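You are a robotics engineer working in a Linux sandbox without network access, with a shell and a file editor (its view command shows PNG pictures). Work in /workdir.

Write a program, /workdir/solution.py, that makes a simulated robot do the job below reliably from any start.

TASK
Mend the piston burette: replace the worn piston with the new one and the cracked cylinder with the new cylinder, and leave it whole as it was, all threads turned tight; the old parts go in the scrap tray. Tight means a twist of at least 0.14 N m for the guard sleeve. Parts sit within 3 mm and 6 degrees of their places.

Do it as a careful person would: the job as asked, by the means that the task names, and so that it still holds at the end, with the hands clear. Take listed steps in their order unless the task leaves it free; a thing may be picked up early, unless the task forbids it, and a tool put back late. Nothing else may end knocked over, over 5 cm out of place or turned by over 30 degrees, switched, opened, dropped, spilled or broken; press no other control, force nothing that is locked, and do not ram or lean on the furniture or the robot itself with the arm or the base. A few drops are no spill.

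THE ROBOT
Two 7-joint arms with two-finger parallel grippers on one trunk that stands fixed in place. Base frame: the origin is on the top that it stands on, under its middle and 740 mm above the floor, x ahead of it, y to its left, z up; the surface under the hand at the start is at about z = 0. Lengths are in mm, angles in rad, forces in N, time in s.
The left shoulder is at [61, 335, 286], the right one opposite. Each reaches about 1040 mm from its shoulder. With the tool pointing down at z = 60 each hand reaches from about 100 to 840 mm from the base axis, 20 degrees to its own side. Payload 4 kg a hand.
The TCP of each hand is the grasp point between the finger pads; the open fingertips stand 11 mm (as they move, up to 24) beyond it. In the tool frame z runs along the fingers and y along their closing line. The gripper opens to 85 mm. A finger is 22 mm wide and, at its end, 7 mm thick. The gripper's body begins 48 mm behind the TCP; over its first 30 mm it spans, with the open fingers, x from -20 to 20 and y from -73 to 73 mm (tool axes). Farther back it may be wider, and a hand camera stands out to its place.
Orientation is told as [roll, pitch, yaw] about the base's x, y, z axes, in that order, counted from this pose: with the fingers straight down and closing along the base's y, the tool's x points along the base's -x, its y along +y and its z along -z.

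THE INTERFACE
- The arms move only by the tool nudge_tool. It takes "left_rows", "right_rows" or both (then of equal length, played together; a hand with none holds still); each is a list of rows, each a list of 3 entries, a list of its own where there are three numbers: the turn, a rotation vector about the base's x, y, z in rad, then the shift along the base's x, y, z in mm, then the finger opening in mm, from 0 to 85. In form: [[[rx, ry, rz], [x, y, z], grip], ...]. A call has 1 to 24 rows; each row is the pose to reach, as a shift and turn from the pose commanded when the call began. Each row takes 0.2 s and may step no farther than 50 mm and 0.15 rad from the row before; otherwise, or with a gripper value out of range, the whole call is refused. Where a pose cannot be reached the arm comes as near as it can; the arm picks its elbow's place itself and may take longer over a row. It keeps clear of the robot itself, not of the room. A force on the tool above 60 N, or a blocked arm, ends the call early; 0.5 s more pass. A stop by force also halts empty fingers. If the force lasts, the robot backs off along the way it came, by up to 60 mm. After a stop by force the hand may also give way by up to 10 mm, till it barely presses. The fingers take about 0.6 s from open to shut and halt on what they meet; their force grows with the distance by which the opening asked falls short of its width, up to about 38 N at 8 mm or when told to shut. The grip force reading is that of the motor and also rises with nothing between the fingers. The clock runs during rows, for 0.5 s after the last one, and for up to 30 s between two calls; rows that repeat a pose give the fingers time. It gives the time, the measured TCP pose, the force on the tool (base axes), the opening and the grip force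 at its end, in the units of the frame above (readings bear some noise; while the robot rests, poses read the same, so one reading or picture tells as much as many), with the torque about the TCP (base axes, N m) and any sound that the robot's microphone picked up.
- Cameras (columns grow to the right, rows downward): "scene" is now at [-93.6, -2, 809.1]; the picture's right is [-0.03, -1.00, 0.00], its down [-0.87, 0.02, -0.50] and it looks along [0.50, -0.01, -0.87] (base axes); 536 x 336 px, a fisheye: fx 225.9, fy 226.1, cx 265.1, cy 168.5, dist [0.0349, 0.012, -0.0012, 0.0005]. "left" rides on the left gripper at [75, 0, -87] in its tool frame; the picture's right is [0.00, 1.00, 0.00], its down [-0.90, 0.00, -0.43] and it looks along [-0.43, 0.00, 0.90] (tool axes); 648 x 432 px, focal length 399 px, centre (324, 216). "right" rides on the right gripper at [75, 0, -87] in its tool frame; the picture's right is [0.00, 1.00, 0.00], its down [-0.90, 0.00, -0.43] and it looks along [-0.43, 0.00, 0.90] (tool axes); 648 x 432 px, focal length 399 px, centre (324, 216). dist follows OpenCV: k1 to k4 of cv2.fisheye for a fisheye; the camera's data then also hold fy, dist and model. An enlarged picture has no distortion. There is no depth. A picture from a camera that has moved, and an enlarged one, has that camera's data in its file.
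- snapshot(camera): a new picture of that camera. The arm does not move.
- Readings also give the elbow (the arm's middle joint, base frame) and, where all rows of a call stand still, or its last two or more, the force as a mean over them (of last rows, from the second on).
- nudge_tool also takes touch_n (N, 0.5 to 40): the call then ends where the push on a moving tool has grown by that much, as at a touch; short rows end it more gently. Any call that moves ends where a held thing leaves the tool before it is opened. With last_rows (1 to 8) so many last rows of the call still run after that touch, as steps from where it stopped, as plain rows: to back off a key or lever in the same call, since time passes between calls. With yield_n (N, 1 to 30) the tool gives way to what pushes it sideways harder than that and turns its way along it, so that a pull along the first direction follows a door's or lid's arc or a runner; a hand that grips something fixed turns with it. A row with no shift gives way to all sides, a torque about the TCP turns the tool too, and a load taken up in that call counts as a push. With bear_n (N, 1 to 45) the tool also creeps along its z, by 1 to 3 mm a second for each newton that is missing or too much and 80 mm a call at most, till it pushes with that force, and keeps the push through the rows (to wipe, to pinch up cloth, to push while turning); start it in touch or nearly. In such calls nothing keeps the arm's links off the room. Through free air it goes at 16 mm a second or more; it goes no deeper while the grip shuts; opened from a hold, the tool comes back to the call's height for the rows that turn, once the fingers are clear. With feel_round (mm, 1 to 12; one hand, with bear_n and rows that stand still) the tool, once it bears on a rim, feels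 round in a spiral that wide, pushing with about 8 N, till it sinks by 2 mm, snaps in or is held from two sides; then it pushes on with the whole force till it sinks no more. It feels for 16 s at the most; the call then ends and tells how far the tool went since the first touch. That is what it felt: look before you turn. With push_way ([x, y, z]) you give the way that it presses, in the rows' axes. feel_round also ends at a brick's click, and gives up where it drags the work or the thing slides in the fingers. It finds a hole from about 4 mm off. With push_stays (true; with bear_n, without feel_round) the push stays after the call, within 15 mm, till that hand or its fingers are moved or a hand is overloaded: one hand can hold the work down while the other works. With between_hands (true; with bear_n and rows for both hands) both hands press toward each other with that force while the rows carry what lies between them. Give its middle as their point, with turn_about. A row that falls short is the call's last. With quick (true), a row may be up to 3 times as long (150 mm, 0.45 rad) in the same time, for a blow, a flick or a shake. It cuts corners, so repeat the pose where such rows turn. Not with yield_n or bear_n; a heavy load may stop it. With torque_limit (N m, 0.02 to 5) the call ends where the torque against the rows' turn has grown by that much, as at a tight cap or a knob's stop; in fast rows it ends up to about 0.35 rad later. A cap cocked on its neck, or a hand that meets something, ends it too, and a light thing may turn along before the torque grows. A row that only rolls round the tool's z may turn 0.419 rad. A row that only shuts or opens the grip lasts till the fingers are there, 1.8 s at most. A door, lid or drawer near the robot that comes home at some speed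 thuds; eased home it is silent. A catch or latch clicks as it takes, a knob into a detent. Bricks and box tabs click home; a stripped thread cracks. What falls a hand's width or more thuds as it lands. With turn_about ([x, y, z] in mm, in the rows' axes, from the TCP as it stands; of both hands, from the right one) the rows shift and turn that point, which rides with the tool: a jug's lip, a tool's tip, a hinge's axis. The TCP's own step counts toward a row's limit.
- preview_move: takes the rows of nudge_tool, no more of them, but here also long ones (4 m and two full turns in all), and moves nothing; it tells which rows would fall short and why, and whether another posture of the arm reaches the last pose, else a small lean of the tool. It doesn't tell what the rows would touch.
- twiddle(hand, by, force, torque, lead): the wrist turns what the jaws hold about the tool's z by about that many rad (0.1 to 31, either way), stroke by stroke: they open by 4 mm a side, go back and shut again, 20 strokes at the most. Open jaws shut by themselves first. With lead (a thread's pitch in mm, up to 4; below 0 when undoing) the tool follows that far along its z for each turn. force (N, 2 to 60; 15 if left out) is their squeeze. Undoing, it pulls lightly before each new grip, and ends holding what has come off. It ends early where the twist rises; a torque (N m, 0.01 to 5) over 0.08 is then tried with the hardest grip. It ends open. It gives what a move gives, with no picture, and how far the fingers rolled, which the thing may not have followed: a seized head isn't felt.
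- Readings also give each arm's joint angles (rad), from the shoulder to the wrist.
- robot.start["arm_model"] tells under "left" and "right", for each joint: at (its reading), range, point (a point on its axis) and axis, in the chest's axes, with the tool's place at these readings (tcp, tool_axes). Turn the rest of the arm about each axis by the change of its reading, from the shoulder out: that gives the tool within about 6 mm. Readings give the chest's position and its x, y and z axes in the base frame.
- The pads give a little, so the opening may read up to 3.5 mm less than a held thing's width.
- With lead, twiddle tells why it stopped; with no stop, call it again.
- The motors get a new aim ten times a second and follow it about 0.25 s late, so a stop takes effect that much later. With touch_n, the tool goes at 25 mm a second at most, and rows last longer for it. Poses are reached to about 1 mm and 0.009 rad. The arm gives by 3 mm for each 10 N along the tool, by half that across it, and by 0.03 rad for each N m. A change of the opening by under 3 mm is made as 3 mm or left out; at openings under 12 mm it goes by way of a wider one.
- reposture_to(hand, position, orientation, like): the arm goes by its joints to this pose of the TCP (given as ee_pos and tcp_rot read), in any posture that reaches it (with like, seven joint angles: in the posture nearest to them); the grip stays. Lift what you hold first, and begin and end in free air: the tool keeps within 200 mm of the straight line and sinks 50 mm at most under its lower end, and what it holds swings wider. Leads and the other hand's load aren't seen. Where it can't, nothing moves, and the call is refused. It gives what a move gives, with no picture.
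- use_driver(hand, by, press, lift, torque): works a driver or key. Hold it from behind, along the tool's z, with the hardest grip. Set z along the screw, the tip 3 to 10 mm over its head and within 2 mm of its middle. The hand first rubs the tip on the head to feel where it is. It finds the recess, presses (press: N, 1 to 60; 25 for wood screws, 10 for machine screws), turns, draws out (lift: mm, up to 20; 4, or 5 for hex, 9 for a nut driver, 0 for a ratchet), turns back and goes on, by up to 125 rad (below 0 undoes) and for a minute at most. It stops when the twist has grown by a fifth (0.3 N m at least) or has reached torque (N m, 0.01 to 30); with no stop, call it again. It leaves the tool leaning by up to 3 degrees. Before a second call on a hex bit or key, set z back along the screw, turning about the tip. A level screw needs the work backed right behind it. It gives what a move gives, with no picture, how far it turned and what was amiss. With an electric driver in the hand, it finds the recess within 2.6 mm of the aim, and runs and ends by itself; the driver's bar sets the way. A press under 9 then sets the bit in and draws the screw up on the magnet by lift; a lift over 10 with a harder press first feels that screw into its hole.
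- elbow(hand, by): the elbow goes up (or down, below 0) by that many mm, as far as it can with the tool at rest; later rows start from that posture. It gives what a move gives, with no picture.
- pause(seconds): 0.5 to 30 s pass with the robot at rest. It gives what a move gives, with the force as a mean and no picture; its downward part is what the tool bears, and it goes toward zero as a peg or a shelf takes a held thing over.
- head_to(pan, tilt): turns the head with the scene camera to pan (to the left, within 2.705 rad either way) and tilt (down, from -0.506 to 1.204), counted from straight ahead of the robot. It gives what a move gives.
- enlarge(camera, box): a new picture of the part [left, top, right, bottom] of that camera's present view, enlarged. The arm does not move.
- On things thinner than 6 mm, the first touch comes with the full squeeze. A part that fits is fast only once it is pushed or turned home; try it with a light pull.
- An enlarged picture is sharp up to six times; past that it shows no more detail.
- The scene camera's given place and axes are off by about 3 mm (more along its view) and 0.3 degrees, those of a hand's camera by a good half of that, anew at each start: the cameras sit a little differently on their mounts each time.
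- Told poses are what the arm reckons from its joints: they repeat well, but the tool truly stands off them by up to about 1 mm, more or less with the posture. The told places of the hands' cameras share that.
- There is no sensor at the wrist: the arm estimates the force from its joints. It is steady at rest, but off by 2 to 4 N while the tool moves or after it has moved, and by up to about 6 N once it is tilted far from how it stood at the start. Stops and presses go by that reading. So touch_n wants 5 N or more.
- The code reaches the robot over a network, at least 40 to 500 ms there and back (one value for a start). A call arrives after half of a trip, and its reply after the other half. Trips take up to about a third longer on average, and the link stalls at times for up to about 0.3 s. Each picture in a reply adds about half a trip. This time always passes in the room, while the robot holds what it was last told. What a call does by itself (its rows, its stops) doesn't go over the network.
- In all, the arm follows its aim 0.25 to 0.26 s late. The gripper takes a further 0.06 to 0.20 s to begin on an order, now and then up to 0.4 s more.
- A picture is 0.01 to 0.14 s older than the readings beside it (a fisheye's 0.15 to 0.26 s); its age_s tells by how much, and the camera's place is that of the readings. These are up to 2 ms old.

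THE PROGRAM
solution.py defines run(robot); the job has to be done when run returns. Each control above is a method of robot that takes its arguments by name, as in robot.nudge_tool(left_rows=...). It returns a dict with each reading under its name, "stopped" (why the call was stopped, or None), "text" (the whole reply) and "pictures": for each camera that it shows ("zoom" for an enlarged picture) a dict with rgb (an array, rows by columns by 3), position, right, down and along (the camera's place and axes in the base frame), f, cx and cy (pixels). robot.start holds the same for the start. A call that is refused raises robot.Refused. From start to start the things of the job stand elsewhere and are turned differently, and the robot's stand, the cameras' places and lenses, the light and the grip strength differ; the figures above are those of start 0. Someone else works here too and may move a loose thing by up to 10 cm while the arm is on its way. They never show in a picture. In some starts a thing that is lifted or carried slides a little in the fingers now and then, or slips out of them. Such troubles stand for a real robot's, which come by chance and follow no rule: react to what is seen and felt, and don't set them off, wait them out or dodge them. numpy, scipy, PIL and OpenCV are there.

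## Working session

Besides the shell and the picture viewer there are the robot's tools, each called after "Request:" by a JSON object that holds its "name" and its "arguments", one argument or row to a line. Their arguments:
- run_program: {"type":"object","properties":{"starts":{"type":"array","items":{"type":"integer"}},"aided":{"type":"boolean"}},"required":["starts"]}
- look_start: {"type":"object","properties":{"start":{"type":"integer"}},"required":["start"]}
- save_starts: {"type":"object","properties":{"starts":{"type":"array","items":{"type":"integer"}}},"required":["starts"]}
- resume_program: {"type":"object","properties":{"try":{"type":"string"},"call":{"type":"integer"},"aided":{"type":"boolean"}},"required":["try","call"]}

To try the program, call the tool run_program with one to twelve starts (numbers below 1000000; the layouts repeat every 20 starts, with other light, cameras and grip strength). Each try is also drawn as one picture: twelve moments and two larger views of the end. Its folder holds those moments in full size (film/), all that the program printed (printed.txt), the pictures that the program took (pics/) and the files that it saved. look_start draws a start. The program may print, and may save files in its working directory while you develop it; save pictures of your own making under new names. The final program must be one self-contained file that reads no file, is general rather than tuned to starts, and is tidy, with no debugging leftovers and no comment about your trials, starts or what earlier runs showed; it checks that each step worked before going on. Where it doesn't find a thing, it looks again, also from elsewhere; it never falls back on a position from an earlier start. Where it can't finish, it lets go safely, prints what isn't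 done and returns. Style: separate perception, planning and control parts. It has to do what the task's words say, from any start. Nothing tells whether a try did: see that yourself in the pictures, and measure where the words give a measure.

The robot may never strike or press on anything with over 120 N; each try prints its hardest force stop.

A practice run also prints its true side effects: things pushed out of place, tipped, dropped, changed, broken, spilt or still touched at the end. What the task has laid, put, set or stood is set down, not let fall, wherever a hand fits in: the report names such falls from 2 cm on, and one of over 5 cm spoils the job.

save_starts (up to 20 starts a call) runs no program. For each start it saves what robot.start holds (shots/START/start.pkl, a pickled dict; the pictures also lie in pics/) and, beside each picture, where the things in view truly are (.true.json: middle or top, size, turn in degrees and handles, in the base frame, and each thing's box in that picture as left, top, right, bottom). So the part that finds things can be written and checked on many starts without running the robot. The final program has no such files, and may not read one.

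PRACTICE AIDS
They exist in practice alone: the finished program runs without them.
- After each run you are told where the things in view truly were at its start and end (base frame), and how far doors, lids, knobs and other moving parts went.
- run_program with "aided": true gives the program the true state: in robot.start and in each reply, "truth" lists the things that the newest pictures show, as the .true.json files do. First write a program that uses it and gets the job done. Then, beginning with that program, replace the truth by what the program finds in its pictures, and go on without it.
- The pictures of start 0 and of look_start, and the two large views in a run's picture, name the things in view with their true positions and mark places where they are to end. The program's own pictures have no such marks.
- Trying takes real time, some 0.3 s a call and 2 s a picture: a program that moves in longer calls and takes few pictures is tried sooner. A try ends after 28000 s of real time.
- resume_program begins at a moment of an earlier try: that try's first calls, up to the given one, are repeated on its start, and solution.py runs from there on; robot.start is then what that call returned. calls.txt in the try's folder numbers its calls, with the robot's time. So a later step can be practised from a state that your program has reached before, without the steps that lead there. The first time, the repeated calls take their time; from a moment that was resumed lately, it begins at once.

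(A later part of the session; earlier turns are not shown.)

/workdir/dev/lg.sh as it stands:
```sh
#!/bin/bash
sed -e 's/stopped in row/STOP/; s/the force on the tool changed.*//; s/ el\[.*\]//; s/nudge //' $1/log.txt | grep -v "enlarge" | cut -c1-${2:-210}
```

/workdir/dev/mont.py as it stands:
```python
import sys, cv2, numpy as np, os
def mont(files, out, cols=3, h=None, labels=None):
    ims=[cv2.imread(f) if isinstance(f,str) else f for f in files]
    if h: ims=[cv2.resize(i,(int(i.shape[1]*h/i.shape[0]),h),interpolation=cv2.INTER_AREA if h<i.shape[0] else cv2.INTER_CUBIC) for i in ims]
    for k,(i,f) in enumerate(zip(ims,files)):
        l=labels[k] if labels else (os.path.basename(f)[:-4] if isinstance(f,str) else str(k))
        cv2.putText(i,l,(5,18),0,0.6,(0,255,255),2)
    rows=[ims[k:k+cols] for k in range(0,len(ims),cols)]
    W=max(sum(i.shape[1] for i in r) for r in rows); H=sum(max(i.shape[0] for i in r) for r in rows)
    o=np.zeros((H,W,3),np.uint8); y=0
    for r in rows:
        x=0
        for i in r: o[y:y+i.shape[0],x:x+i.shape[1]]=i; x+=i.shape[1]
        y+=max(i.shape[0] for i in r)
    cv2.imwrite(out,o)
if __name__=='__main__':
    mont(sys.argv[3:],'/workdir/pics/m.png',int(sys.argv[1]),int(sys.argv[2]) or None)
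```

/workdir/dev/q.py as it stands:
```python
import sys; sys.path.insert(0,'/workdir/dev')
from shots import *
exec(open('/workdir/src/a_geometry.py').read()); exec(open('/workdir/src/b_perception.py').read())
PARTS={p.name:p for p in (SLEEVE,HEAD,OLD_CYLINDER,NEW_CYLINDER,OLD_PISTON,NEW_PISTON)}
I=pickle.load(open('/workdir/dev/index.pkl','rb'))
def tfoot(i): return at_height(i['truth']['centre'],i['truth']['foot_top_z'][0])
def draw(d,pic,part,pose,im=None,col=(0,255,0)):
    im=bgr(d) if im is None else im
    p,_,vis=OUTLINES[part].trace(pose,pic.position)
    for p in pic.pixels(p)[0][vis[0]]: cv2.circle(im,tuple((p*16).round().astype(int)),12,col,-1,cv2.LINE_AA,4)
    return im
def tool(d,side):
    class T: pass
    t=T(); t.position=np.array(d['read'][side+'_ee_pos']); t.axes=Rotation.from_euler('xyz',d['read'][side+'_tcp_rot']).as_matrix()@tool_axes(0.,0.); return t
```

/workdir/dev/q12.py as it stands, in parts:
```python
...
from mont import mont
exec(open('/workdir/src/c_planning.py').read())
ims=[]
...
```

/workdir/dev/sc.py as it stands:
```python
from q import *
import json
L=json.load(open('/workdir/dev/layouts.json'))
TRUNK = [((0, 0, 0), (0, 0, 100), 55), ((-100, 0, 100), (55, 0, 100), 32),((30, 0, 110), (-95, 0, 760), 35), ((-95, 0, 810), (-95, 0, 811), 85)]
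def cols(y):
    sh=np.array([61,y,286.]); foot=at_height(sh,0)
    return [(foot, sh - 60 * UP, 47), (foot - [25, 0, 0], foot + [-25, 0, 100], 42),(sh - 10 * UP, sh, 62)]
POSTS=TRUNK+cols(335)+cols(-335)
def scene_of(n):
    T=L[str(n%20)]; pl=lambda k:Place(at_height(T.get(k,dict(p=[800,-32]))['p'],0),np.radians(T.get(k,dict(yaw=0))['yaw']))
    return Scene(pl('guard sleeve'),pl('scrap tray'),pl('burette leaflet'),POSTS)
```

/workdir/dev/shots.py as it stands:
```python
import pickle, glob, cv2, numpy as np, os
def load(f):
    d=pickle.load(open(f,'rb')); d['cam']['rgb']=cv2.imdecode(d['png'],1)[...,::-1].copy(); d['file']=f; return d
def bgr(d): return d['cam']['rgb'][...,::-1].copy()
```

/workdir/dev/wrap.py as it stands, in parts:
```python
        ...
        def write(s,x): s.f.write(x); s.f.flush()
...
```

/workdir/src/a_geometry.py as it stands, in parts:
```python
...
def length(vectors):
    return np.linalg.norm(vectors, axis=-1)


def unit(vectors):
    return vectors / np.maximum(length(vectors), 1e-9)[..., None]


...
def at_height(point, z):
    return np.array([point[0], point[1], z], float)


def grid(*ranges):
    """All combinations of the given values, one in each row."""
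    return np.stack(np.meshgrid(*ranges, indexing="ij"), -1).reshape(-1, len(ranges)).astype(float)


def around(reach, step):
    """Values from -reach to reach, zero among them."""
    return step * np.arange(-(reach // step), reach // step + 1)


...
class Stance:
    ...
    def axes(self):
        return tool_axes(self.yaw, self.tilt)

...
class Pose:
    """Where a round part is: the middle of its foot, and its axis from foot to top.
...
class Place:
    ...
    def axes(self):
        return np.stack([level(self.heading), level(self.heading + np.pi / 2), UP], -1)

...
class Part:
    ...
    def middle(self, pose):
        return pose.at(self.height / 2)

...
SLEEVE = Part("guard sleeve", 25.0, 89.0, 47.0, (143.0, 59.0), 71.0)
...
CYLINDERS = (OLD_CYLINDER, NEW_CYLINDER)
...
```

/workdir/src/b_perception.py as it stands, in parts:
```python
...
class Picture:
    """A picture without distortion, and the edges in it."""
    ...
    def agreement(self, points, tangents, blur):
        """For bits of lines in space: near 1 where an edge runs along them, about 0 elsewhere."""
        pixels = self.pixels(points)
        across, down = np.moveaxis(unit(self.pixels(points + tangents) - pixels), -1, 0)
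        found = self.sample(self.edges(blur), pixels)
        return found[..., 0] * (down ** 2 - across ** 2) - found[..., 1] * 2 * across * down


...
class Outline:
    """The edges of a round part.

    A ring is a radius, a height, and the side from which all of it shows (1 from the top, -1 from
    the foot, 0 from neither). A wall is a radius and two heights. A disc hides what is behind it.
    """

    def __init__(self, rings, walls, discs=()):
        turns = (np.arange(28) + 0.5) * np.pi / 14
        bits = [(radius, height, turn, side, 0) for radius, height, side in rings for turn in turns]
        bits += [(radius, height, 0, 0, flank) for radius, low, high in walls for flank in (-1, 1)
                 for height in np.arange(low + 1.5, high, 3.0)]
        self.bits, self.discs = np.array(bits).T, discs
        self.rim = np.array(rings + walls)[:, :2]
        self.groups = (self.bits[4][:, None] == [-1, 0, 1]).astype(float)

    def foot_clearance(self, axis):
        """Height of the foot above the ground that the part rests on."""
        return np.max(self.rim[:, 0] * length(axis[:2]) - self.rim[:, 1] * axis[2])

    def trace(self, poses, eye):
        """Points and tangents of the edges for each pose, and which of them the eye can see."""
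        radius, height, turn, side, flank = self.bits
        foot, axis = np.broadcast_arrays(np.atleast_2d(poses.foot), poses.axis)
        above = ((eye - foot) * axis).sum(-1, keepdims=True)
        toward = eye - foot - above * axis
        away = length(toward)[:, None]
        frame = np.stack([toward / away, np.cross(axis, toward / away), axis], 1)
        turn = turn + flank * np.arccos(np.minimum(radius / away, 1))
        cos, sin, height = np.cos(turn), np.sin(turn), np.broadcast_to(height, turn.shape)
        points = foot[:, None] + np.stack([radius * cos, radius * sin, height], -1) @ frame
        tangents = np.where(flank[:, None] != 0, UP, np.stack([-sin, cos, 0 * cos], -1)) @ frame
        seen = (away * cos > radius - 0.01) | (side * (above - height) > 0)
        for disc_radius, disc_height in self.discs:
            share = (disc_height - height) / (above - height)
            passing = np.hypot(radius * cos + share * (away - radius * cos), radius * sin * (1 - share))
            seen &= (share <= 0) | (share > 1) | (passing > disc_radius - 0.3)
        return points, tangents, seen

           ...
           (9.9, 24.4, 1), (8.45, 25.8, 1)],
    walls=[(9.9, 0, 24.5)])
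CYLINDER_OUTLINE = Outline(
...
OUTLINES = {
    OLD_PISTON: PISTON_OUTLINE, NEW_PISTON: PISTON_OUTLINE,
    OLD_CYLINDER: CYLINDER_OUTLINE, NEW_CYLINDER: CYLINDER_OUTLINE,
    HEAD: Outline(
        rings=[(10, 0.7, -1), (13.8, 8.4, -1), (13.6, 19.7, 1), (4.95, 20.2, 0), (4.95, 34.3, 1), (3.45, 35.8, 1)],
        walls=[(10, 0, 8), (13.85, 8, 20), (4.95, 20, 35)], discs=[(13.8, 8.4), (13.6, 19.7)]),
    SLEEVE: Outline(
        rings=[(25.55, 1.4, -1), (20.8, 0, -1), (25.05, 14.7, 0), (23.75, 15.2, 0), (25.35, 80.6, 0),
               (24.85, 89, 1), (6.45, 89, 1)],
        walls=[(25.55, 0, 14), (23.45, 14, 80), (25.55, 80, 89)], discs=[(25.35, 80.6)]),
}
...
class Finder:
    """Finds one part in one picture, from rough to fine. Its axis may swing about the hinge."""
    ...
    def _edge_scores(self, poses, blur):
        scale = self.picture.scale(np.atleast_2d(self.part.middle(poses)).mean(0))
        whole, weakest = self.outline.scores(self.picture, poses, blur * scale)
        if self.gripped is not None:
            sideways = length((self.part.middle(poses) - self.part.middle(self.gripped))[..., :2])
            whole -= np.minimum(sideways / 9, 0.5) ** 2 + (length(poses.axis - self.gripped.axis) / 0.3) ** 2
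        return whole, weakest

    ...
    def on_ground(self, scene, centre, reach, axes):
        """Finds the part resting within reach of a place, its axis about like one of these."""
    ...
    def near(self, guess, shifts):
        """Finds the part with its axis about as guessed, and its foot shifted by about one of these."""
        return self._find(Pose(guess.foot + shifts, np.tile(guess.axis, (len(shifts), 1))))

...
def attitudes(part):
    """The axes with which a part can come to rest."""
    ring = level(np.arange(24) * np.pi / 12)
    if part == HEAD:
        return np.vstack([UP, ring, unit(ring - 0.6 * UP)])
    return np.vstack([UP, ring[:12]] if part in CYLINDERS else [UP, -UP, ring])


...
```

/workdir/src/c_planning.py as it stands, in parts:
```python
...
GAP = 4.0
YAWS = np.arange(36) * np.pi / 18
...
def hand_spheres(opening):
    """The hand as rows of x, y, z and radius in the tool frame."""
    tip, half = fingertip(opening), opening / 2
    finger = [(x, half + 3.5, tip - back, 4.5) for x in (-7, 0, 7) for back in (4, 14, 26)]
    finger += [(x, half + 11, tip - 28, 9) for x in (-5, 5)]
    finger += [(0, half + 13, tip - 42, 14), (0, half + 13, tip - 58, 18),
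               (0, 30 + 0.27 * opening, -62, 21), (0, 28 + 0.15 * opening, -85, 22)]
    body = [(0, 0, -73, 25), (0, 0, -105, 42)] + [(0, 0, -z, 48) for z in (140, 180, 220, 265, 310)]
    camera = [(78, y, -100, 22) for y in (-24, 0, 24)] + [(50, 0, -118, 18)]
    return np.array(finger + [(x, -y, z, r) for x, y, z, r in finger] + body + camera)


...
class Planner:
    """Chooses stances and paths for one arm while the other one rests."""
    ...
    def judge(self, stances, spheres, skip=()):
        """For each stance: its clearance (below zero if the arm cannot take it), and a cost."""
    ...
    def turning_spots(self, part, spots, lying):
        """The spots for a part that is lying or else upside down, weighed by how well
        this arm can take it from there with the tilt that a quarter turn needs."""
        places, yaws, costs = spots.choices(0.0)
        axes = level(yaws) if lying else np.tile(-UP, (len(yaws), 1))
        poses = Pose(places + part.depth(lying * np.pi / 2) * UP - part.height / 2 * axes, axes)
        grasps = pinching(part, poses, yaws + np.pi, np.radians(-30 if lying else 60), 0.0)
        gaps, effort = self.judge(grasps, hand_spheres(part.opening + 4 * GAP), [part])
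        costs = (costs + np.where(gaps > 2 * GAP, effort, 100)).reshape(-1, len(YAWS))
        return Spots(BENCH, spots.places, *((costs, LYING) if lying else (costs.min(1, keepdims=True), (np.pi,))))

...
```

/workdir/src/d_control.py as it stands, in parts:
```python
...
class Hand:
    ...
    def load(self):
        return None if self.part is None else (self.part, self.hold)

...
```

View /workdir/pics/m.png

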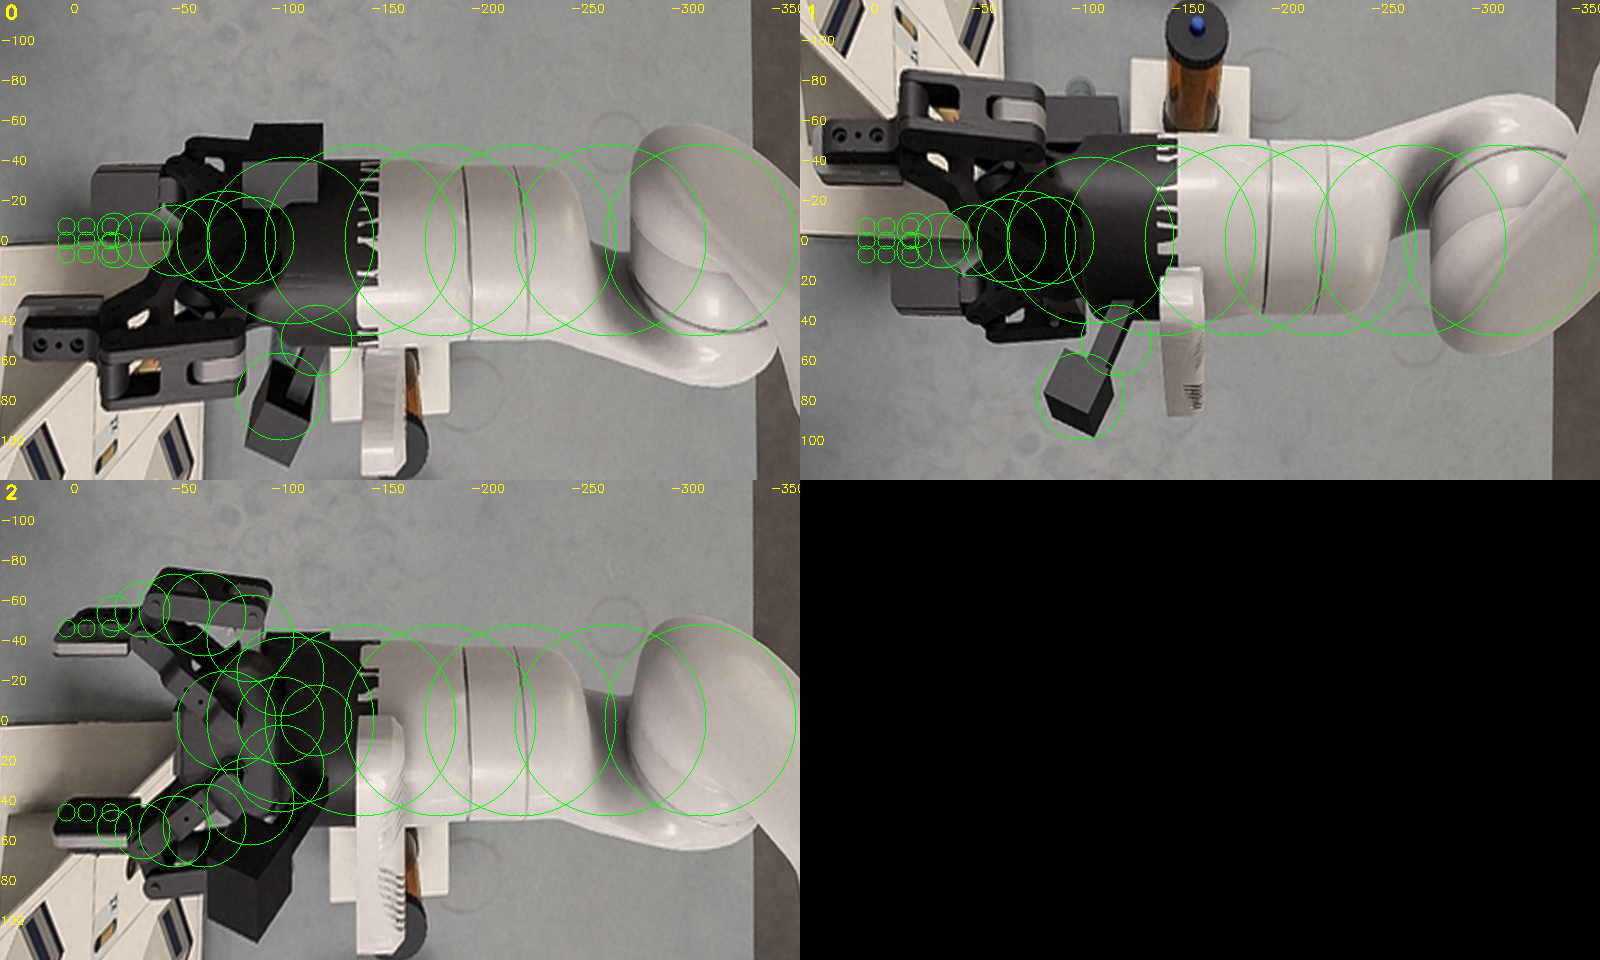

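```bash
cd /workdir; cat > dev/ed.py <<'E'
def edit(p,pairs):
    p='/workdir/src/'+p; s=open(p).read()
    for a,b in pairs:
        assert s.count(a)==1,(s.count(a),a)
        s=s.replace(a,b)
    open(p,'w').write(s)
E
cd dev; python3 - <<'E'
from ed import edit
edit('c_planning.py',[
('''    body = [(0, 0, -73, 25), (0, 0, -105, 42)] + [(0, 0, -z, 48) for z in (140, 180, 220, 265, 310)]
    camera = [(78, y, -100, 22) for y in (-24, 0, 24)] + [(50, 0, -118, 18)]
    return np.array(finger + [(x, -y, z, r) for x, y, z, r in finger] + body + camera)
''','''    body = [(0, 0, -73, 25), (0, 0, -105, 42), (0, 0, -305, 58)] + [(0, 0, -z, 48) for z in (140, 180, 220, 260)]
    fittings = [(80, 0, -98, 24), (50, 0, -118, 18), (-42, 0, -95, 19), (-42, 0, -112, 19)]
    fittings += [(54, y, -150, 20) for y in (-32, 0, 32)]
    return np.array(finger + [(x, -y, z, r) for x, y, z, r in finger] + body + fittings)
'''),
('''        gaps, effort = self.judge(grasps, hand_spheres(part.opening + 4 * GAP), [part])
        costs = (costs + np.where(gaps > 2 * GAP, effort, 100)).reshape(-1, len(YAWS))
''','''        judged = [planner.judge(grasps, hand_spheres(part.opening + 4 * GAP), [part])
                  for planner in (self, Planner(self.scene, self.other, self.arm))]
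        efforts = [np.where(gaps > 2 * GAP, effort, 100) for gaps, effort in judged]
        costs = (costs + np.min(efforts, axis=0)).reshape(-1, len(YAWS))
'''),
('''        this arm can take it from there''','''        an arm can take it from there'''),
])
E
python3 plan.py; cd ..; dev/lg.sh runs/034_start58 200 | grep -B5 -A22 "left the fingers"
```

```text
0 left [[129, 129], [101, 87]] l0 l0 l0 l0 l0 l-15,l0 l0 l0 2s
1 left [[95, 104], [117, 121]] l0 l0 l0 l0 l-30,l0 l-15,l0 l0 l0 2s
2 right [[65, 54], [94, 93]] r0 r0 r-15 r-30 r-15,r0 r0 r0 r0 2s
3 right [[57, 62], [90, 79]] r0 r0 r0 r-15 r0 r-15,r0 r0 r0 2s
4 right [[134, 133], [115, 128]] r0 r0 r-15 r-30 r0 r0 r0 r0 2s
5 right [[92, 56], [116, 116]] r0 r0 r0 r-15 r0 r0 r0 r0 4s
6 right [[41, 53], [136, 138]] r0 r0 r0 r-15 r-15,r0 r0 r0 r0 3s
7 left [[132, 121], [63, 59]] l0 l0 l0 l0 l0 l-30,l0 l0 l0 2s
8 right [[123, 114], [42, 59]] r0 r0 r0 r-15 r0 r-15,r0 r0 r0 2s
9 right [[108, 93], [107, 99]] r0 r0 r0 r-15 r0 r0 r0 r0 2s
10 right [[95, 88], [39, 45]] r0 r0 r0 r-15 r0 r-30,r0 r0 r0 4s
11 right [[104, 131], [36, 67]] r0 r0 r0 r-15 r0 r-15,r0 r0 r0 2s
12 right [[108, 133], [101, 67]] r0 r0 r0 r-15 r0 r0 r0 r0 2s
13 right [[1, 57], [83, 86]] r0 r0 r0 r-15 l-42,r0 r0 r0 r0 3s
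14 left [[134, 137], [103, 106]] l0 l0 l0 l0 l0 l-15,l0 l0 l0 2s
15 left [[142, 106], [133, 133]] l0 l0 l0 l0 l-15,l0 l0 l0 l0 2s
16 left [[120, 124], [128, 113]] l0 l0 l0 l0 l-15,l0 l0 l0 l0 2s
17 right [[67, 55], [32, 91]] r0 r0 r0 r-15 r0 r-15,r0 r0 r0 2s
18 left [[143, 140], [104, 94]] l0 l0 l0 l0 l0 l-15,l0 l0 l0 2s
19 right [[157, 152], [116, 129]] r0 r0 r-15 r-30 r0 r0 r0 r0 2s
  #282 l2  t509.4 [207.7, 0.0, 91.1] [0.002, -0.002, 1.916] F[2.4, 1.1, 0.3] Mz0.26 w20.0 g40.3 j7 0.145
  #283 l7 {'touch_n': 40} t511.4 [208.1, 0.0, 105.7] [0.002, -0.002, 1.916] F[2.4, 1.9, -0.1] Mz0.18 w20.0 g39.1 j7 0.14
  #284 l2  t512.4 [208.4, 0.4, 128.8] [0.002, -0.002, 1.916] F[2.1, 1.2, 0.5] Mz0.04 w20.0 g39.4 j7 0.131
  EYE grip worn piston 0.73 [208.5   0.2 111.1] [ 0.01 -0.01  1.  ] err [ 0.5  0.2 -0.9] tilt 0 moved [ 0.1 -0.1  0.6] [0.01 0.   0.  ]
  #287 l10  t515.3 [348.3, 20.8, 123.6] [0.0, 0.009, 2.269] F[2.9, 2.2, 0.4] Mz0.17 w11.6 g0.1 j7 0.188 heard: thud STOP 8 (left hand): the held thing left the tool; the commanded pose is now the meas
Trying again: the worn piston has left the fingers.
  #289 l3  t516.6 [348.0, 21.2, 185.8] [0.002, -0.002, 2.27] F[2.4, 1.5, -0.8] Mz0.01 w11.6 g0.1 j7 0.155
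  EYE spot worn piston 0.85 [341.1  26.2   9.9] [-0.79  0.61  0.  ] err [ 0.1  1.2 -0.1] tilt 90
  #293 l21  t524.9 [540.6, 329.7, 601.2] [0.004, 0.902, -3.138] F[4.3, 1.8, 0.7] Mz-0.31 w11.6 g0.1 j7 -0.159
  #295 r18  t529.3 [415.0, -112.5, 315.7] [0.002, 0.049, -1.648] F[-0.3, -1.5, 1.6] Mz-0.06 w35.6 g0.0 j7 0.953
  #296 r17  t533.3 [331.6, 33.1, 70.1] [-0.005, -0.524, -0.649] F[1.2, -1.6, 4.0] Mz0.2 w35.6 g0.1 j7 0.691
  EYE sight worn piston 0.88 [344.2  21.2   9.9] [-0.79  0.61  0.  ] err [ 3.2 -3.8 -0.1] tilt 90
  #298 r1  t534.7 [332.1, 32.3, 70.8] [-0.004, -0.522, -0.661] F[1.1, -0.8, 3.8] Mz0.13 w35.6 g0.0 j7 0.688
  #299 r7 {'touch_n': 15} t537.2 [331.4, 32.5, 28.5] [-0.004, -0.522, -0.66] F[1.4, -1.2, 3.2] Mz0.18 w35.6 g0.1 j7 0.621
  #300 r2  t539.0 [331.1, 32.6, 28.6] [0.002, -0.527, -0.663] F[1.8, -0.7, 2.4] Mz0.1 w20.0 g39.7 j7 0.613
  #301 r4  t540.4 [330.9, 32.6, 70.3] [0.002, -0.527, -0.663] F[1.4, 0.3, 1.9] Mz0.03 w20.0 g40.0 j7 0.675
  EYE grip worn piston 0.64 [341.7  22.4  52.9] [-0.79  0.61  0.01] err [ 0.7 -2.6  0.9] tilt 90 moved [-2.6 -1.4  0.2] [-0.    0.   -0.01]
  #304 r19  t545.5 [405.3, 203.1, 127.6] [-0.005, 0.295, -1.878] F[0.8, -1.6, 1.3] Mz0.18 w20.0 g40.5 j7 0.255
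  #305 r18  t549.7 [471.2, 357.2, 65.5] [0.003, 1.037, -2.961] F[-0.2, 0.1, 2.7] Mz0.11 w19.6 g39.6 j7 -1.34
  EYE grip worn piston 0.66 [488.3 361.6  49.7] [-0.  0.  1.] err [ 0.3  0.6 -2.3] tilt 1 moved [-0.5 -1.3  0.8] [-0. -0. -0.]
  #307 r5 {'touch_n': 15} t552.2 [471.0, 357.5, 36.8] [0.003, 1.037, -2.961] F[-0.5, -0.5, 1.8] Mz0.16 w19.6 g39.9 j7 -1.379
  #308 r13 {'touch_n': 8} t555.4 [471.3, 357.8, 26.7] [-0.004, 1.044, -2.969] F[1.4, -0.5, 8.6] Mz0.09 w19.6 g39.5 j7 -1.401
  #309 r1  t556.1 [471.3, 357.9, 26.9] [0.002, 1.037, -2.963] F[2.2, 0.2, 3.6] Mz0.12 w19.6 g39.4 j7 -1.395
  #310 r2  t557.5 [471.3, 357.9, 26.8] [0.002, 1.037, -2.963] F[2.0, 0.1, 2.7] Mz0.12 w36.0 g0.0 j7 -1.395
  #311 r3  t558.7 [470.7, 357.5, 65.0] [0.001, 1.037, -2.962] F[1.1, -1.7, 2.2] Mz0.35 w36.0 g0.1 j7 -1.346
  EYE sight worn piston 0.75 [487.3 361.8  13. ] [0. 0. 1.] err [-0.7  0.8  0. ] tilt 0
  #314 r18  t566.3 [501.2, 47.4, 337.1] [-0.009, 0.97, -3.051] F[-0.2, -1.4, 1.5] Mz0.24 w35.6 g0.0 j7 -1.079
  #315 r17  t570.4 [540.4, -330.9, 601.5] [0.0, 0.902, 3.137] F[2.3, -0.4, 3.2] Mz0.17 w36.0 g0.1 j7 0.293
```

```bash
cd /workdir/dev; cat > v6.py <<'E'
from q import *
from mont import mont
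import sys
ims=[];lab=[]
for f in sorted(glob.glob('/workdir/runs/034_*/shot*.pkl')):
    d=load(f); t=d['tag']
    if isinstance(t,dict) and sys.argv[1] in t['part'] and t['kind']=='zoom':
        ims.append(bgr(d)); lab.append(f[-15:-13]+' '+f[-8:-4]+' '+str(t['guess'][1].round(1)))
print(len(ims)); k=int(sys.argv[2]); mont(ims[::k][:25],'/workdir/pics/m.png',5,200,lab[::k][:25])
E
python3 v6.py piston 2
```

```text
40
```

View /workdir/pics/m.png

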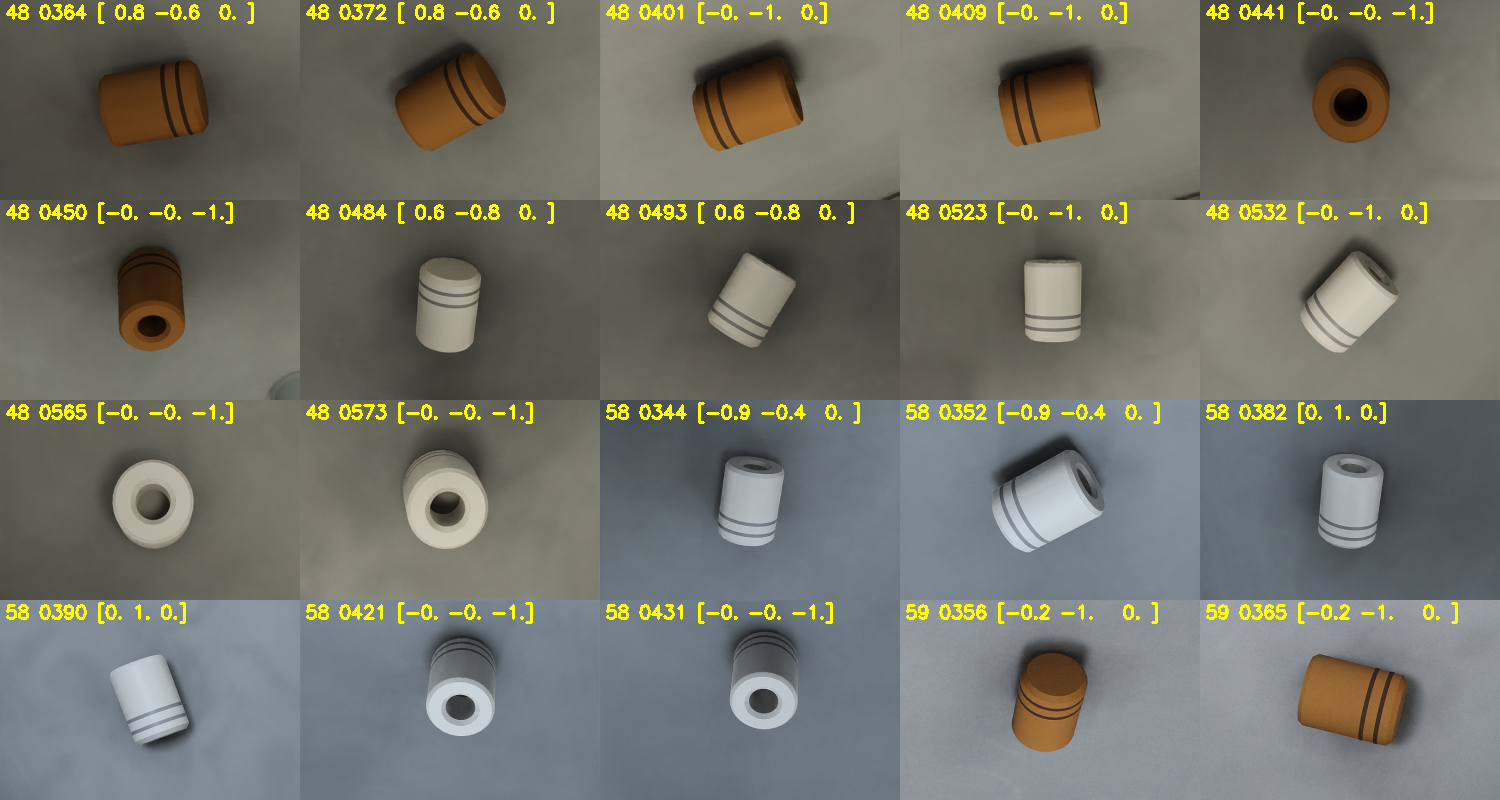

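```bash
cd /workdir/dev; python3 - <<'E'
from ed import edit
edit('b_perception.py',[
('''    A ring is a radius, a height, and the side from which all of it shows (1 from the top, -1 from
    the foot, 0 from neither). A wall is a radius and two heights. A disc hides what is behind it.
    """

    def __init__(self, rings, walls, discs=()):
        turns = (np.arange(28) + 0.5) * np.pi / 14
        bits = [(radius, height, turn, side, 0) for radius, height, side in rings for turn in turns]
        bits += [(radius, height, 0, 0, flank) for radius, low, high in walls for flank in (-1, 1)
''','''    A ring is a radius, a height, and the side from which all of it shows (1 from the top, -1 from
    the foot, 0 from neither). A hole is a ring that shows from its side alone. A wall is a radius
    and two heights. A disc hides what is behind it.
    """

    def __init__(self, rings, walls, holes=(), discs=()):
        turns = (np.arange(28) + 0.5) * np.pi / 14
        bits = [(radius, height, turn, side, 0, outer) for outer, edges in enumerate((holes, rings))
                for radius, height, side in edges for turn in turns]
        bits += [(radius, height, 0, 0, flank, 1) for radius, low, high in walls for flank in (-1, 1)
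'''),
('''        radius, height, turn, side, flank = self.bits
''','''        radius, height, turn, side, flank, outer = self.bits
'''),
('''        seen = (away * cos > radius - 0.01) | (side''','''        seen = (outer * away * cos > radius - 0.01) | (side'''),
('''    walls=[(9.9, 0, 24.5)])''','''    walls=[(9.9, 0, 24.5)], holes=[(4.0, 1.0, -1), (5.2, 0, -1)])'''),
('''(25.55, 1.4, -1), (20.8, 0, -1), (25.05, 14.7, 0), (23.75, 15.2, 0), (25.35, 80.6, 0),
               (24.85, 89, 1), (6.45, 89, 1)],
''','''(25.55, 1.4, -1), (25.05, 14.7, 0), (23.75, 15.2, 0), (25.35, 80.6, 0), (24.85, 89, 1)],
        holes=[(20.8, 0, -1), (6.45, 89, 1)],
'''),
])
E
cat > ds.py <<'E'
from sc import *
def items(kinds,pat='034_*'):
    for f in sorted(glob.glob(f'/workdir/runs/{pat}/shot*.pkl')):
        d=pickle.load(open(f,'rb')); t=d['tag']
        if isinstance(t,dict) and t['kind'] in kinds and 'box' in d['kw']: yield f
def prep(f):
    d=load(f); t=d['tag']; part=PARTS[t['part']]; n=int(f.split('start')[1].split('/')[0]); sc=scene_of(n)
    data=dict(d['cam'])
    if t['side']: h=tool(d,t['side']); data['position']=h.position+h.axes@t['mount']
    pic=Picture(data,t.get('offset',0.0))
    sc.parts={PARTS[k]:Pose(*v) for k,v in t.get('others',{}).items() if k!=part.name}
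    g=Pose(*t['guess']); tr=d['known'][part.name]; c=np.array(tr['centre'],float)
    return d,pic,part,sc,Pose(c-part.height/2*g.axis,g.axis)
E
cat > q13.py <<'E'
from ds import *
from mont import mont
# mean agreement of rings over radius and height, near half and far half
acc={}
for f in items(['zoom']):
    d,pic,part,sc,p=prep(f); F=Finder(pic,part); F.likeness=None
    s,p=F.near(p,grid(around(2,2),around(2,2),[0]))
    name=part.name.split()[-1]
    rs=np.arange(2,part.radius+2.01,.2); hs=np.arange(-2,part.height+2.01,.2)
    eye=pic.position; above=(eye-p.foot)@p.axis; to=eye-p.foot-above*p.axis; e1=unit(to); e2=np.cross(p.axis,e1)
    turns=np.linspace(-1.2,1.2,15)
    rad=np.cos(turns)[:,None]*e1+np.sin(turns)[:,None]*e2; tan=-np.sin(turns)[:,None]*e1+np.cos(turns)[:,None]*e2
    P=p.foot+hs[:,None,None,None]*p.axis+rs[None,:,None,None]*rad
    a=pic.agreement(P.reshape(len(hs),-1,3),np.broadcast_to(tan,P.shape).reshape(len(hs),-1,3),0).reshape(len(hs),len(rs),-1).mean(-1)
    acc.setdefault(name,[]).append(a)
ims=[]
for k,v in acc.items():
    a=np.mean(v,0); print(k,len(v))
    m=(a==ndimage.maximum_filter(a,7))&(a>.3)
    for i,j in zip(*np.nonzero(m)): print('   h %.1f r %.1f  %.2f'%(-2+.2*i,2+.2*j,a[i,j]))
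    im=cv2.resize((a[::-1]*300).clip(0,255).astype(np.uint8),None,fx=2,fy=2); im=np.pad(im,((0,940-im.shape[0]),(0,10))); ims.append(cv2.cvtColor(im,cv2.COLOR_GRAY2BGR))
mont(ims,'/workdir/pics/m.png',4,940)
E
python3 q13.py
```

```text
sleeve 32
   h -1.8 r 22.4  0.61
   h -1.2 r 24.8  0.77
   h 14.8 r 19.8  0.30
   h 15.2 r 24.6  0.76
   h 80.0 r 20.4  0.46
   h 80.0 r 23.4  0.92
   h 89.2 r 25.0  0.98
head 8
   h 0.4 r 2.0  0.56
   h 0.4 r 3.8  0.52
   h 0.6 r 9.6  0.97
   h 2.0 r 3.8  0.48
   h 4.6 r 8.0  0.42
   h 5.4 r 9.6  0.42
   h 8.0 r 3.4  0.35
   h 8.0 r 4.8  0.35
   h 8.0 r 7.0  0.43
   h 8.0 r 7.8  0.44
   h 8.0 r 11.0  0.35
   h 8.0 r 13.6  1.12
   h 19.8 r 13.4  0.95
   h 20.2 r 5.0  0.81
   h 20.4 r 2.2  0.47
   h 34.4 r 5.0  0.60
   h 35.8 r 3.4  0.95
   h 37.8 r 2.2  0.40
cylinder 12
   h -1.0 r 2.6  0.53
   h -0.6 r 4.8  0.49
   h -0.2 r 8.2  0.43
   h 0.4 r 11.6  0.56
   h 0.6 r 12.6  0.56
   h 14.0 r 2.6  0.62
   h 14.2 r 4.8  0.64
   h 14.4 r 5.8  0.63
   h 14.4 r 6.6  0.64
   h 14.4 r 8.6  0.64
   h 15.0 r 12.8  1.03
   h 24.2 r 2.0  0.55
   h 24.4 r 4.6  0.61
   h 24.4 r 8.2  0.66
   h 25.0 r 12.8  0.99
   h 34.4 r 6.0  0.56
   h 34.6 r 8.2  0.65
   h 34.8 r 13.0  0.92
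   h 35.2 r 2.0  0.51
   h 35.2 r 4.4  0.58
   h 35.4 r 7.4  0.62
   h 35.4 r 9.0  0.65
   h 44.6 r 7.2  0.59
   h 44.6 r 9.0  0.62
   h 45.2 r 12.8  0.84
   h 45.4 r 2.0  0.53
   h 45.4 r 3.2  0.54
   h 45.4 r 4.6  0.58
   h 45.4 r 6.0  0.56
   h 45.6 r 9.0  0.64
   h 54.6 r 9.0  0.57
   h 54.8 r 6.4  0.54
   h 54.8 r 8.0  0.58
   h 55.0 r 13.0  0.93
   h 55.6 r 5.0  0.58
   h 55.6 r 8.0  0.60
   h 55.6 r 9.0  0.61
   h 55.6 r 10.2  0.62
   h 55.8 r 2.0  0.52
   h 69.4 r 11.8  0.58
   h 69.4 r 12.6  0.58
   h 70.4 r 7.0  0.45
   h 70.6 r 4.8  0.45
   h 70.8 r 2.2  0.45
piston 40
   h -1.6 r 5.6  0.50
   h -1.4 r 4.4  0.42
   h -0.4 r 9.2  0.82
   h -0.2 r 5.4  0.62
   h 0.6 r 10.0  0.60
   h 0.8 r 4.2  0.62
   h 16.6 r 9.8  1.08
   h 17.6 r 10.0  1.06
   h 18.4 r 5.0  0.33
   h 18.6 r 4.0  0.33
   h 20.6 r 9.8  1.09
   h 21.4 r 3.6  0.31
   h 21.4 r 4.8  0.31
   h 21.8 r 9.8  1.07
   h 24.0 r 9.8  0.68
   h 25.6 r 8.2  0.89
   h 26.6 r 2.0  0.32
```

View /workdir/pics/m.png

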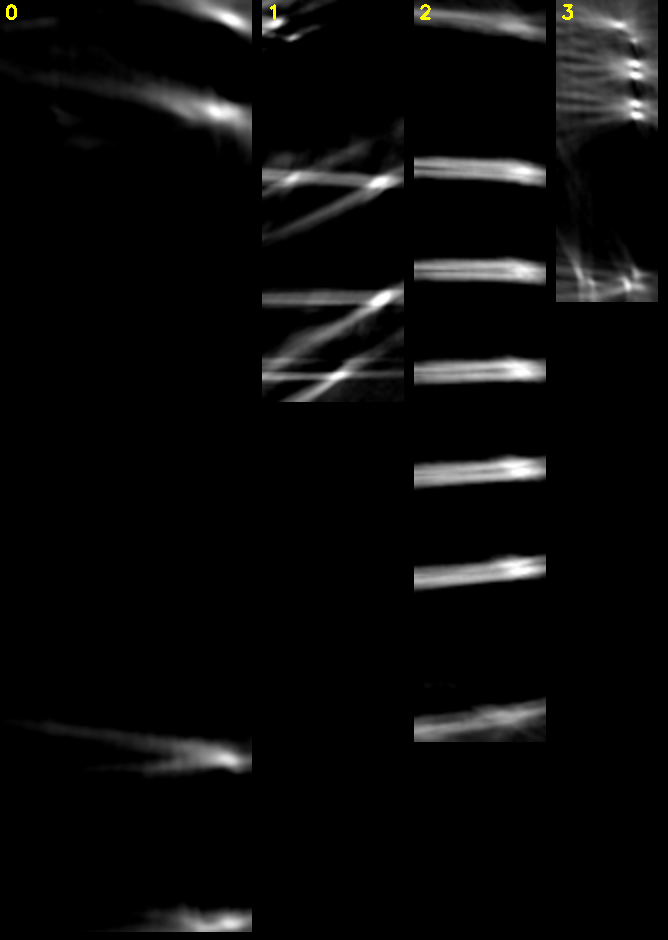

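```bash
cd /workdir/dev; cat > q14.py <<'E'
from ds import *
from multiprocessing import Pool
W=[(25.55, 0, 14), (23.45, 14, 80), (25.55, 80, 89)]; H=[(20.8,0,-1),(6.45,89,1)]; D=[(25.35,80.6)]
V={'old':OUTLINES[SLEEVE],
 'a':Outline([(24.9,-.5,-1),(24.9,15,0),(23.45,80,0),(25.35,80.6,0),(24.85,89,1)],W,H,D),
 'b':Outline([(25.1,0,-1),(24.9,15,0),(23.75,15.2,0),(23.45,80,0),(25.35,80.6,0),(24.85,89,1)],W,H,D),
 'c':Outline([(25.1,0,-1),(24.9,15,0),(24.9,80.2,0),(24.85,89,1)],W,H,D),
 'd':Outline([(24.9,0,-1),(24.8,15.2,0),(23.3,15.4,0),(24.8,80,0),(24.7,89,1)],[(25.3, 0, 14), (23.2, 15, 80), (25.3, 80, 89)],H,D),
}
def one(f):
    d,pic,part,sc,p=prep(f)
    if part!=SLEEVE: return
    k=d['tag']['kind']; cls=k+('L' if not p.standing else 'U' if p.axis[2]>0 else 'I'); out=[]
    for o in V.values():
        F=Finder(pic,part,**({'hinge':tool(d,d['tag']['side']).axes[:,1]} if k=='grip' else {})); F.outline=o
        s,q=F.near(p,grid(around(2,2),around(2,2),[0])); w,k2=F._edge_scores(q,.12); out.append([w[0],k2[0],(part.middle(q)-part.middle(p))@unit(part.middle(p)-pic.position)])
    return cls,out
fs=list(items(['zoom']))+list(items(['sight','grip'],'032_*[4-9]'))
with Pool(2) as Q: R=[r for r in Q.map(one,fs) if r]
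for c in sorted({r[0] for r in R}):
    a=np.array([r[1] for r in R if r[0]==c]); print(c,len(a),*[f"{n}:{m.round(2)}" for n,m in zip(V,a.mean(0))])
E
python3 q14.py
```

```text
gripU 37 old:[0.76 0.7  0.64] a:[0.78 0.71 0.45] b:[0.76 0.7  0.54] c:[0.79 0.72 0.41] d:[ 0.78  0.71 -0.28]
sightU 31 old:[0.85 0.79 0.6 ] a:[0.83 0.76 0.27] b:[0.84 0.79 0.45] c:[0.84 0.76 0.12] d:[ 0.85  0.79 -0.9 ]
zoomI 8 old:[0.65 0.55 1.8 ] a:[0.73 0.66 1.22] b:[0.69 0.61 0.55] c:[0.73 0.67 0.45] d:[ 0.7   0.62 -1.15]
zoomL 24 old:[0.69 0.52 2.27] a:[0.81 0.72 1.35] b:[0.78 0.69 1.32] c:[0.82 0.71 0.52] d:[0.83 0.74 0.14]
```

```bash
cd /workdir/dev; python3 - <<'E'
from ed import edit
edit('b_perception.py',[
('''        rings=[(25.55, 1.4, -1), (25.05, 14.7, 0), (23.75, 15.2, 0), (25.35, 80.6, 0), (24.85, 89, 1)],
        holes=[(20.8, 0, -1), (6.45, 89, 1)],
        walls=[(25.55, 0, 14), (23.45, 14, 80), (25.55, 80, 89)], discs=[(25.35, 80.6)]),
''','''        rings=[(25.1, 0, -1), (24.9, 15, 0), (24.9, 80.2, 0), (24.85, 89, 1)],
        walls=[(25.5, 0, 14), (23.4, 14, 80), (25.5, 80, 89)],
        holes=[(20.8, 0, -1), (6.45, 89, 1)], discs=[(25.35, 80.6)]),
''')])
E
cat > q15.py <<'E'
from ds import *
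from multiprocessing import Pool
import time
def one(f):
    d,pic,part,sc,p=prep(f); k=d['tag']['kind']; t=time.process_time()
    c=at_height(part.middle(p),0)+(np.r_[5,-4,0] if k=='zoom' else np.r_[31,-22,0])
    s,q=Finder(pic,part).on_ground(sc,c,{'zoom':16,'wide':120,'head':150}[k],attitudes(part))
    if q is None: return k,part.name,f,0,99,0,0,0
    dot=q.axis@p.axis; dot=abs(dot) if part in CYLINDERS else dot
    return k,part.name,f,round(s,2),round(length(part.middle(q)-part.middle(p)),1),round(dot,2),round(p.axis[2]),time.process_time()-t
fs=list(items(sys.argv[1].split(',')))
with Pool(2) as Q: R=Q.map(one,fs)
for k in sorted({(r[0],r[1]) for r in R}):
    r=[x for x in R if x[:2]==k]; ok=[x for x in r if x[4]<8 and x[5]>.95]
    print(k,len(ok),'/',len(r),'scores',sorted(float(x[3]) for x in ok)[:3],'maxerr',max([x[4] for x in ok]+[0]),'t %.1f'%np.mean([x[7] for x in r]),[(x[2][-15:-13]+x[2][-8:-4],*map(float,x[3:7])) for x in r if x not in ok])
E
python3 q15.py zoom,wide,head
```

```text
('head', 'cracked cylinder') 1 / 1 scores [0.53] maxerr 3.2 t 1.4 []
('head', 'guard sleeve') 8 / 8 scores [0.7, 0.72, 0.77] maxerr 6.4 t 2.0 []
('head', 'new cylinder') 1 / 2 scores [0.38] maxerr 2.3 t 1.5 [('480626', 0.34, 84.7, 0.0, 0.0)]
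('head', 'new piston') 4 / 6 scores [0.72, 0.74, 0.77] maxerr 2.0 t 2.2 [('580397', 0.73, 8.9, 0.0, 0.0), ('580438', 0.93, 12.0, 1.0, -1.0)]
('head', 'valve head') 1 / 2 scores [0.71] maxerr 6.4 t 2.9 [('580259', 0.82, 4.7, 0.79, 0.0)]
('head', 'worn piston') 3 / 4 scores [0.49, 0.72, 0.87] maxerr 3.1 t 2.2 [('480417', 0.67, 5.9, 0.0, 0.0)]
('wide', 'cracked cylinder') 4 / 4 scores [0.6, 0.62, 0.62] maxerr 2.5 t 1.3 []
('wide', 'guard sleeve') 32 / 32 scores [0.65, 0.67, 0.7] maxerr 5.6 t 2.0 []
('wide', 'new cylinder') 6 / 8 scores [0.39, 0.41, 0.46] maxerr 2.0 t 1.4 [('480608', 0.42, 32.7, 0.0, 0.0), ('580461', 0.45, 79.3, 0.0, 0.0)]
('wide', 'new piston') 20 / 24 scores [0.69, 0.7, 0.74] maxerr 1.2 t 2.3 [('580420', 0.72, 13.3, -1.0, -1.0), ('580425', 1.24, 12.4, 1.0, -1.0), ('580430', 0.82, 12.1, 1.0, -1.0), ('580434', 0.86, 12.0, 1.0, -1.0)]
('wide', 'valve head') 7 / 8 scores [0.61, 0.67, 0.72] maxerr 1.8 t 3.2 [('480248', 0.85, 6.7, -1.0, 0.0)]
('wide', 'worn piston') 15 / 16 scores [0.57, 0.58, 0.65] maxerr 2.3 t 2.1 [('590360', 0.68, 6.7, 0.0, 0.0)]
('zoom', 'cracked cylinder') 4 / 4 scores [0.68, 0.69, 0.71] maxerr 1.6 t 0.4 []
('zoom', 'guard sleeve') 29 / 32 scores [0.58, 0.59, 0.66] maxerr 1.9 t 0.5 [('580187', 0.62, 0.8, -1.0, -1.0), ('590214', 0.57, 0.7, -1.0, -1.0), ('590224', 0.43, 0.8, -1.0, -1.0)]
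('zoom', 'new cylinder') 8 / 8 scores [0.45, 0.5, 0.56] maxerr 0.9 t 0.4 []
('zoom', 'new piston') 20 / 24 scores [0.62, 0.63, 0.63] maxerr 1.3 t 0.5 [('580421', 0.74, 12.0, 1.0, -1.0), ('580426', 0.8, 12.0, -1.0, -1.0), ('580431', 0.76, 12.1, 1.0, -1.0), ('580435', 0.79, 12.2, 1.0, -1.0)]
('zoom', 'valve head') 8 / 8 scores [0.71, 0.72, 0.76] maxerr 1.7 t 0.6 []
('zoom', 'worn piston') 16 / 16 scores [0.55, 0.57, 0.59] maxerr 2.3 t 0.5 []
```

```bash
cd /workdir/dev; cat > q16.py <<'E'
from ds import *
from mont import mont
ims=[];lab=[]
for f in items(['zoom']):
    d,pic,part,sc,p=prep(f)
    if part in CYLINDERS or not(p.standing): continue
    F=Finder(pic,part); out=[]
    c=at_height(part.middle(p),0)
    for ax in (p.axis,-p.axis):
        s,q=F.on_ground(sc,c,16,[ax]); out.append(round(s,2))
        if ax is p.axis and (part==SLEEVE or '58' in f[-16:-12]): ims.append(draw(d,pic,part,q)); lab.append(f[-15:-13]+f[-8:-4]); e=(part.middle(q)-part.middle(p)).round(1)
    print(f[-15:-13]+f[-8:-4],part.name,out,e,p.foot)
mont(ims,'/workdir/pics/m.png',4,250,lab)
E
python3 q16.py
```

```text
Traceback (most recent call last):
  File "/workdir/dev/q16.py", line 12, in <module>
    print(f[-15:-13]+f[-8:-4],part.name,out,e,p.foot)
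                                            ^
NameError: name 'e' is not defined
```

View /workdir/pics/m.png

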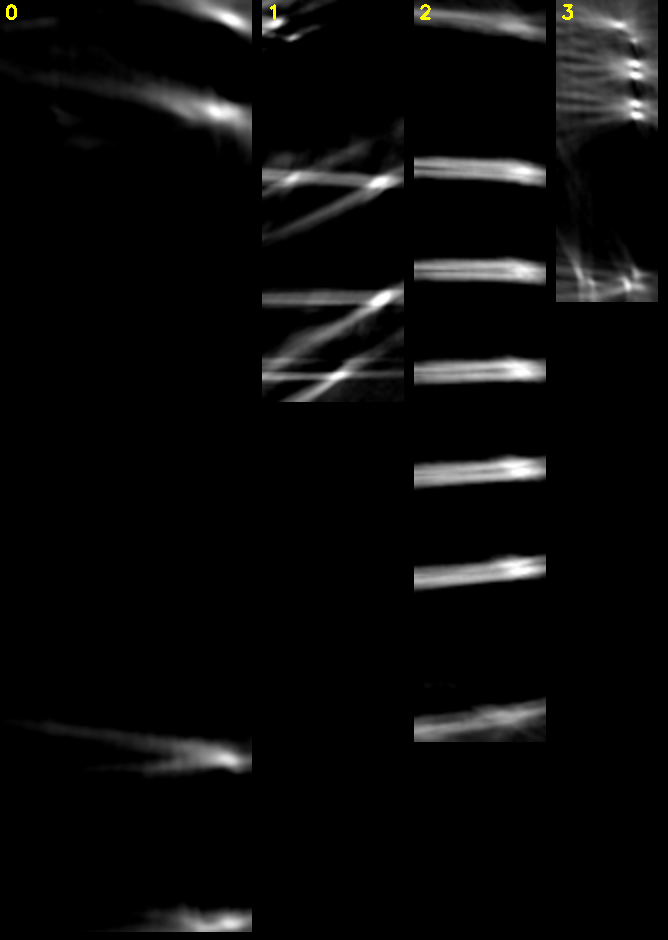

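```bash
cd /workdir/dev; sed -i 's/^    F=Finder(pic,part); out=\[\]/    F=Finder(pic,part); out=[]; e=0/' q16.py; python3 q16.py
```

```text
480441 worn piston [np.float64(0.67), np.float64(0.56)] 0 [256. 303.  26.]
480445 worn piston [np.float64(0.78), np.float64(0.49)] 0 [256. 303.  26.]
480450 worn piston [np.float64(0.8), np.float64(0.52)] 0 [256. 303.  26.]
480454 worn piston [np.float64(0.72), np.float64(0.44)] 0 [256. 303.  26.]
480565 new piston [np.float64(0.82), np.float64(0.77)] 0 [342. 216.  26.]
480569 new piston [np.float64(0.78), np.float64(0.47)] 0 [342. 216.  26.]
480573 new piston [np.float64(0.81), np.float64(0.57)] 0 [342. 216.  26.]
480578 new piston [np.float64(0.72), np.float64(0.49)] 0 [342. 216.  26.]
580187 guard sleeve [np.float64(0.56), np.float64(0.62)] [ 0.2  0.6 -0.5] [ 328.  -280.    89.5]
580191 guard sleeve [np.float64(0.98), np.float64(0.68)] [ 0.6  0.5 -0.5] [ 328.  -280.    89.5]
580195 guard sleeve [np.float64(1.04), np.float64(0.59)] [ 0.2  0.  -0.5] [ 328.  -280.    89.5]
580199 guard sleeve [np.float64(0.58), np.float64(0.49)] [ 1.3 -0.3 -0.5] [ 328.  -280.    89.5]
580421 new piston [np.float64(0.73), np.float64(0.47)] [  2.8  -3.3 -11.2] [ 407. -160.   37.]
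580426 new piston [np.float64(0.8), np.float64(0.8)] [  2.9  -3.8 -11.2] [ 407. -160.   37.]
580431 new piston [np.float64(0.77), np.float64(0.45)] [  3.3  -3.2 -11.2] [ 407. -160.   37.]
580435 new piston [np.float64(0.79), np.float64(0.44)] [  3.4  -3.4 -11.2] [ 407. -160.   37.]
590210 guard sleeve [np.float64(0.59), np.float64(0.56)] [-0.1  0.4 -0.5] [ 591.  -244.    89.5]
590214 guard sleeve [np.float64(0.54), np.float64(0.57)] [-0.3  0.4 -0.5] [ 591.  -244.    89.5]
590219 guard sleeve [np.float64(0.85), np.float64(0.6)] [-0.7  0.3 -0.5] [ 591.  -244.    89.5]
590224 guard sleeve [np.float64(0.4), np.float64(0.43)] [-0.2 -0.1 -0.5] [ 591.  -244.    89.5]
```

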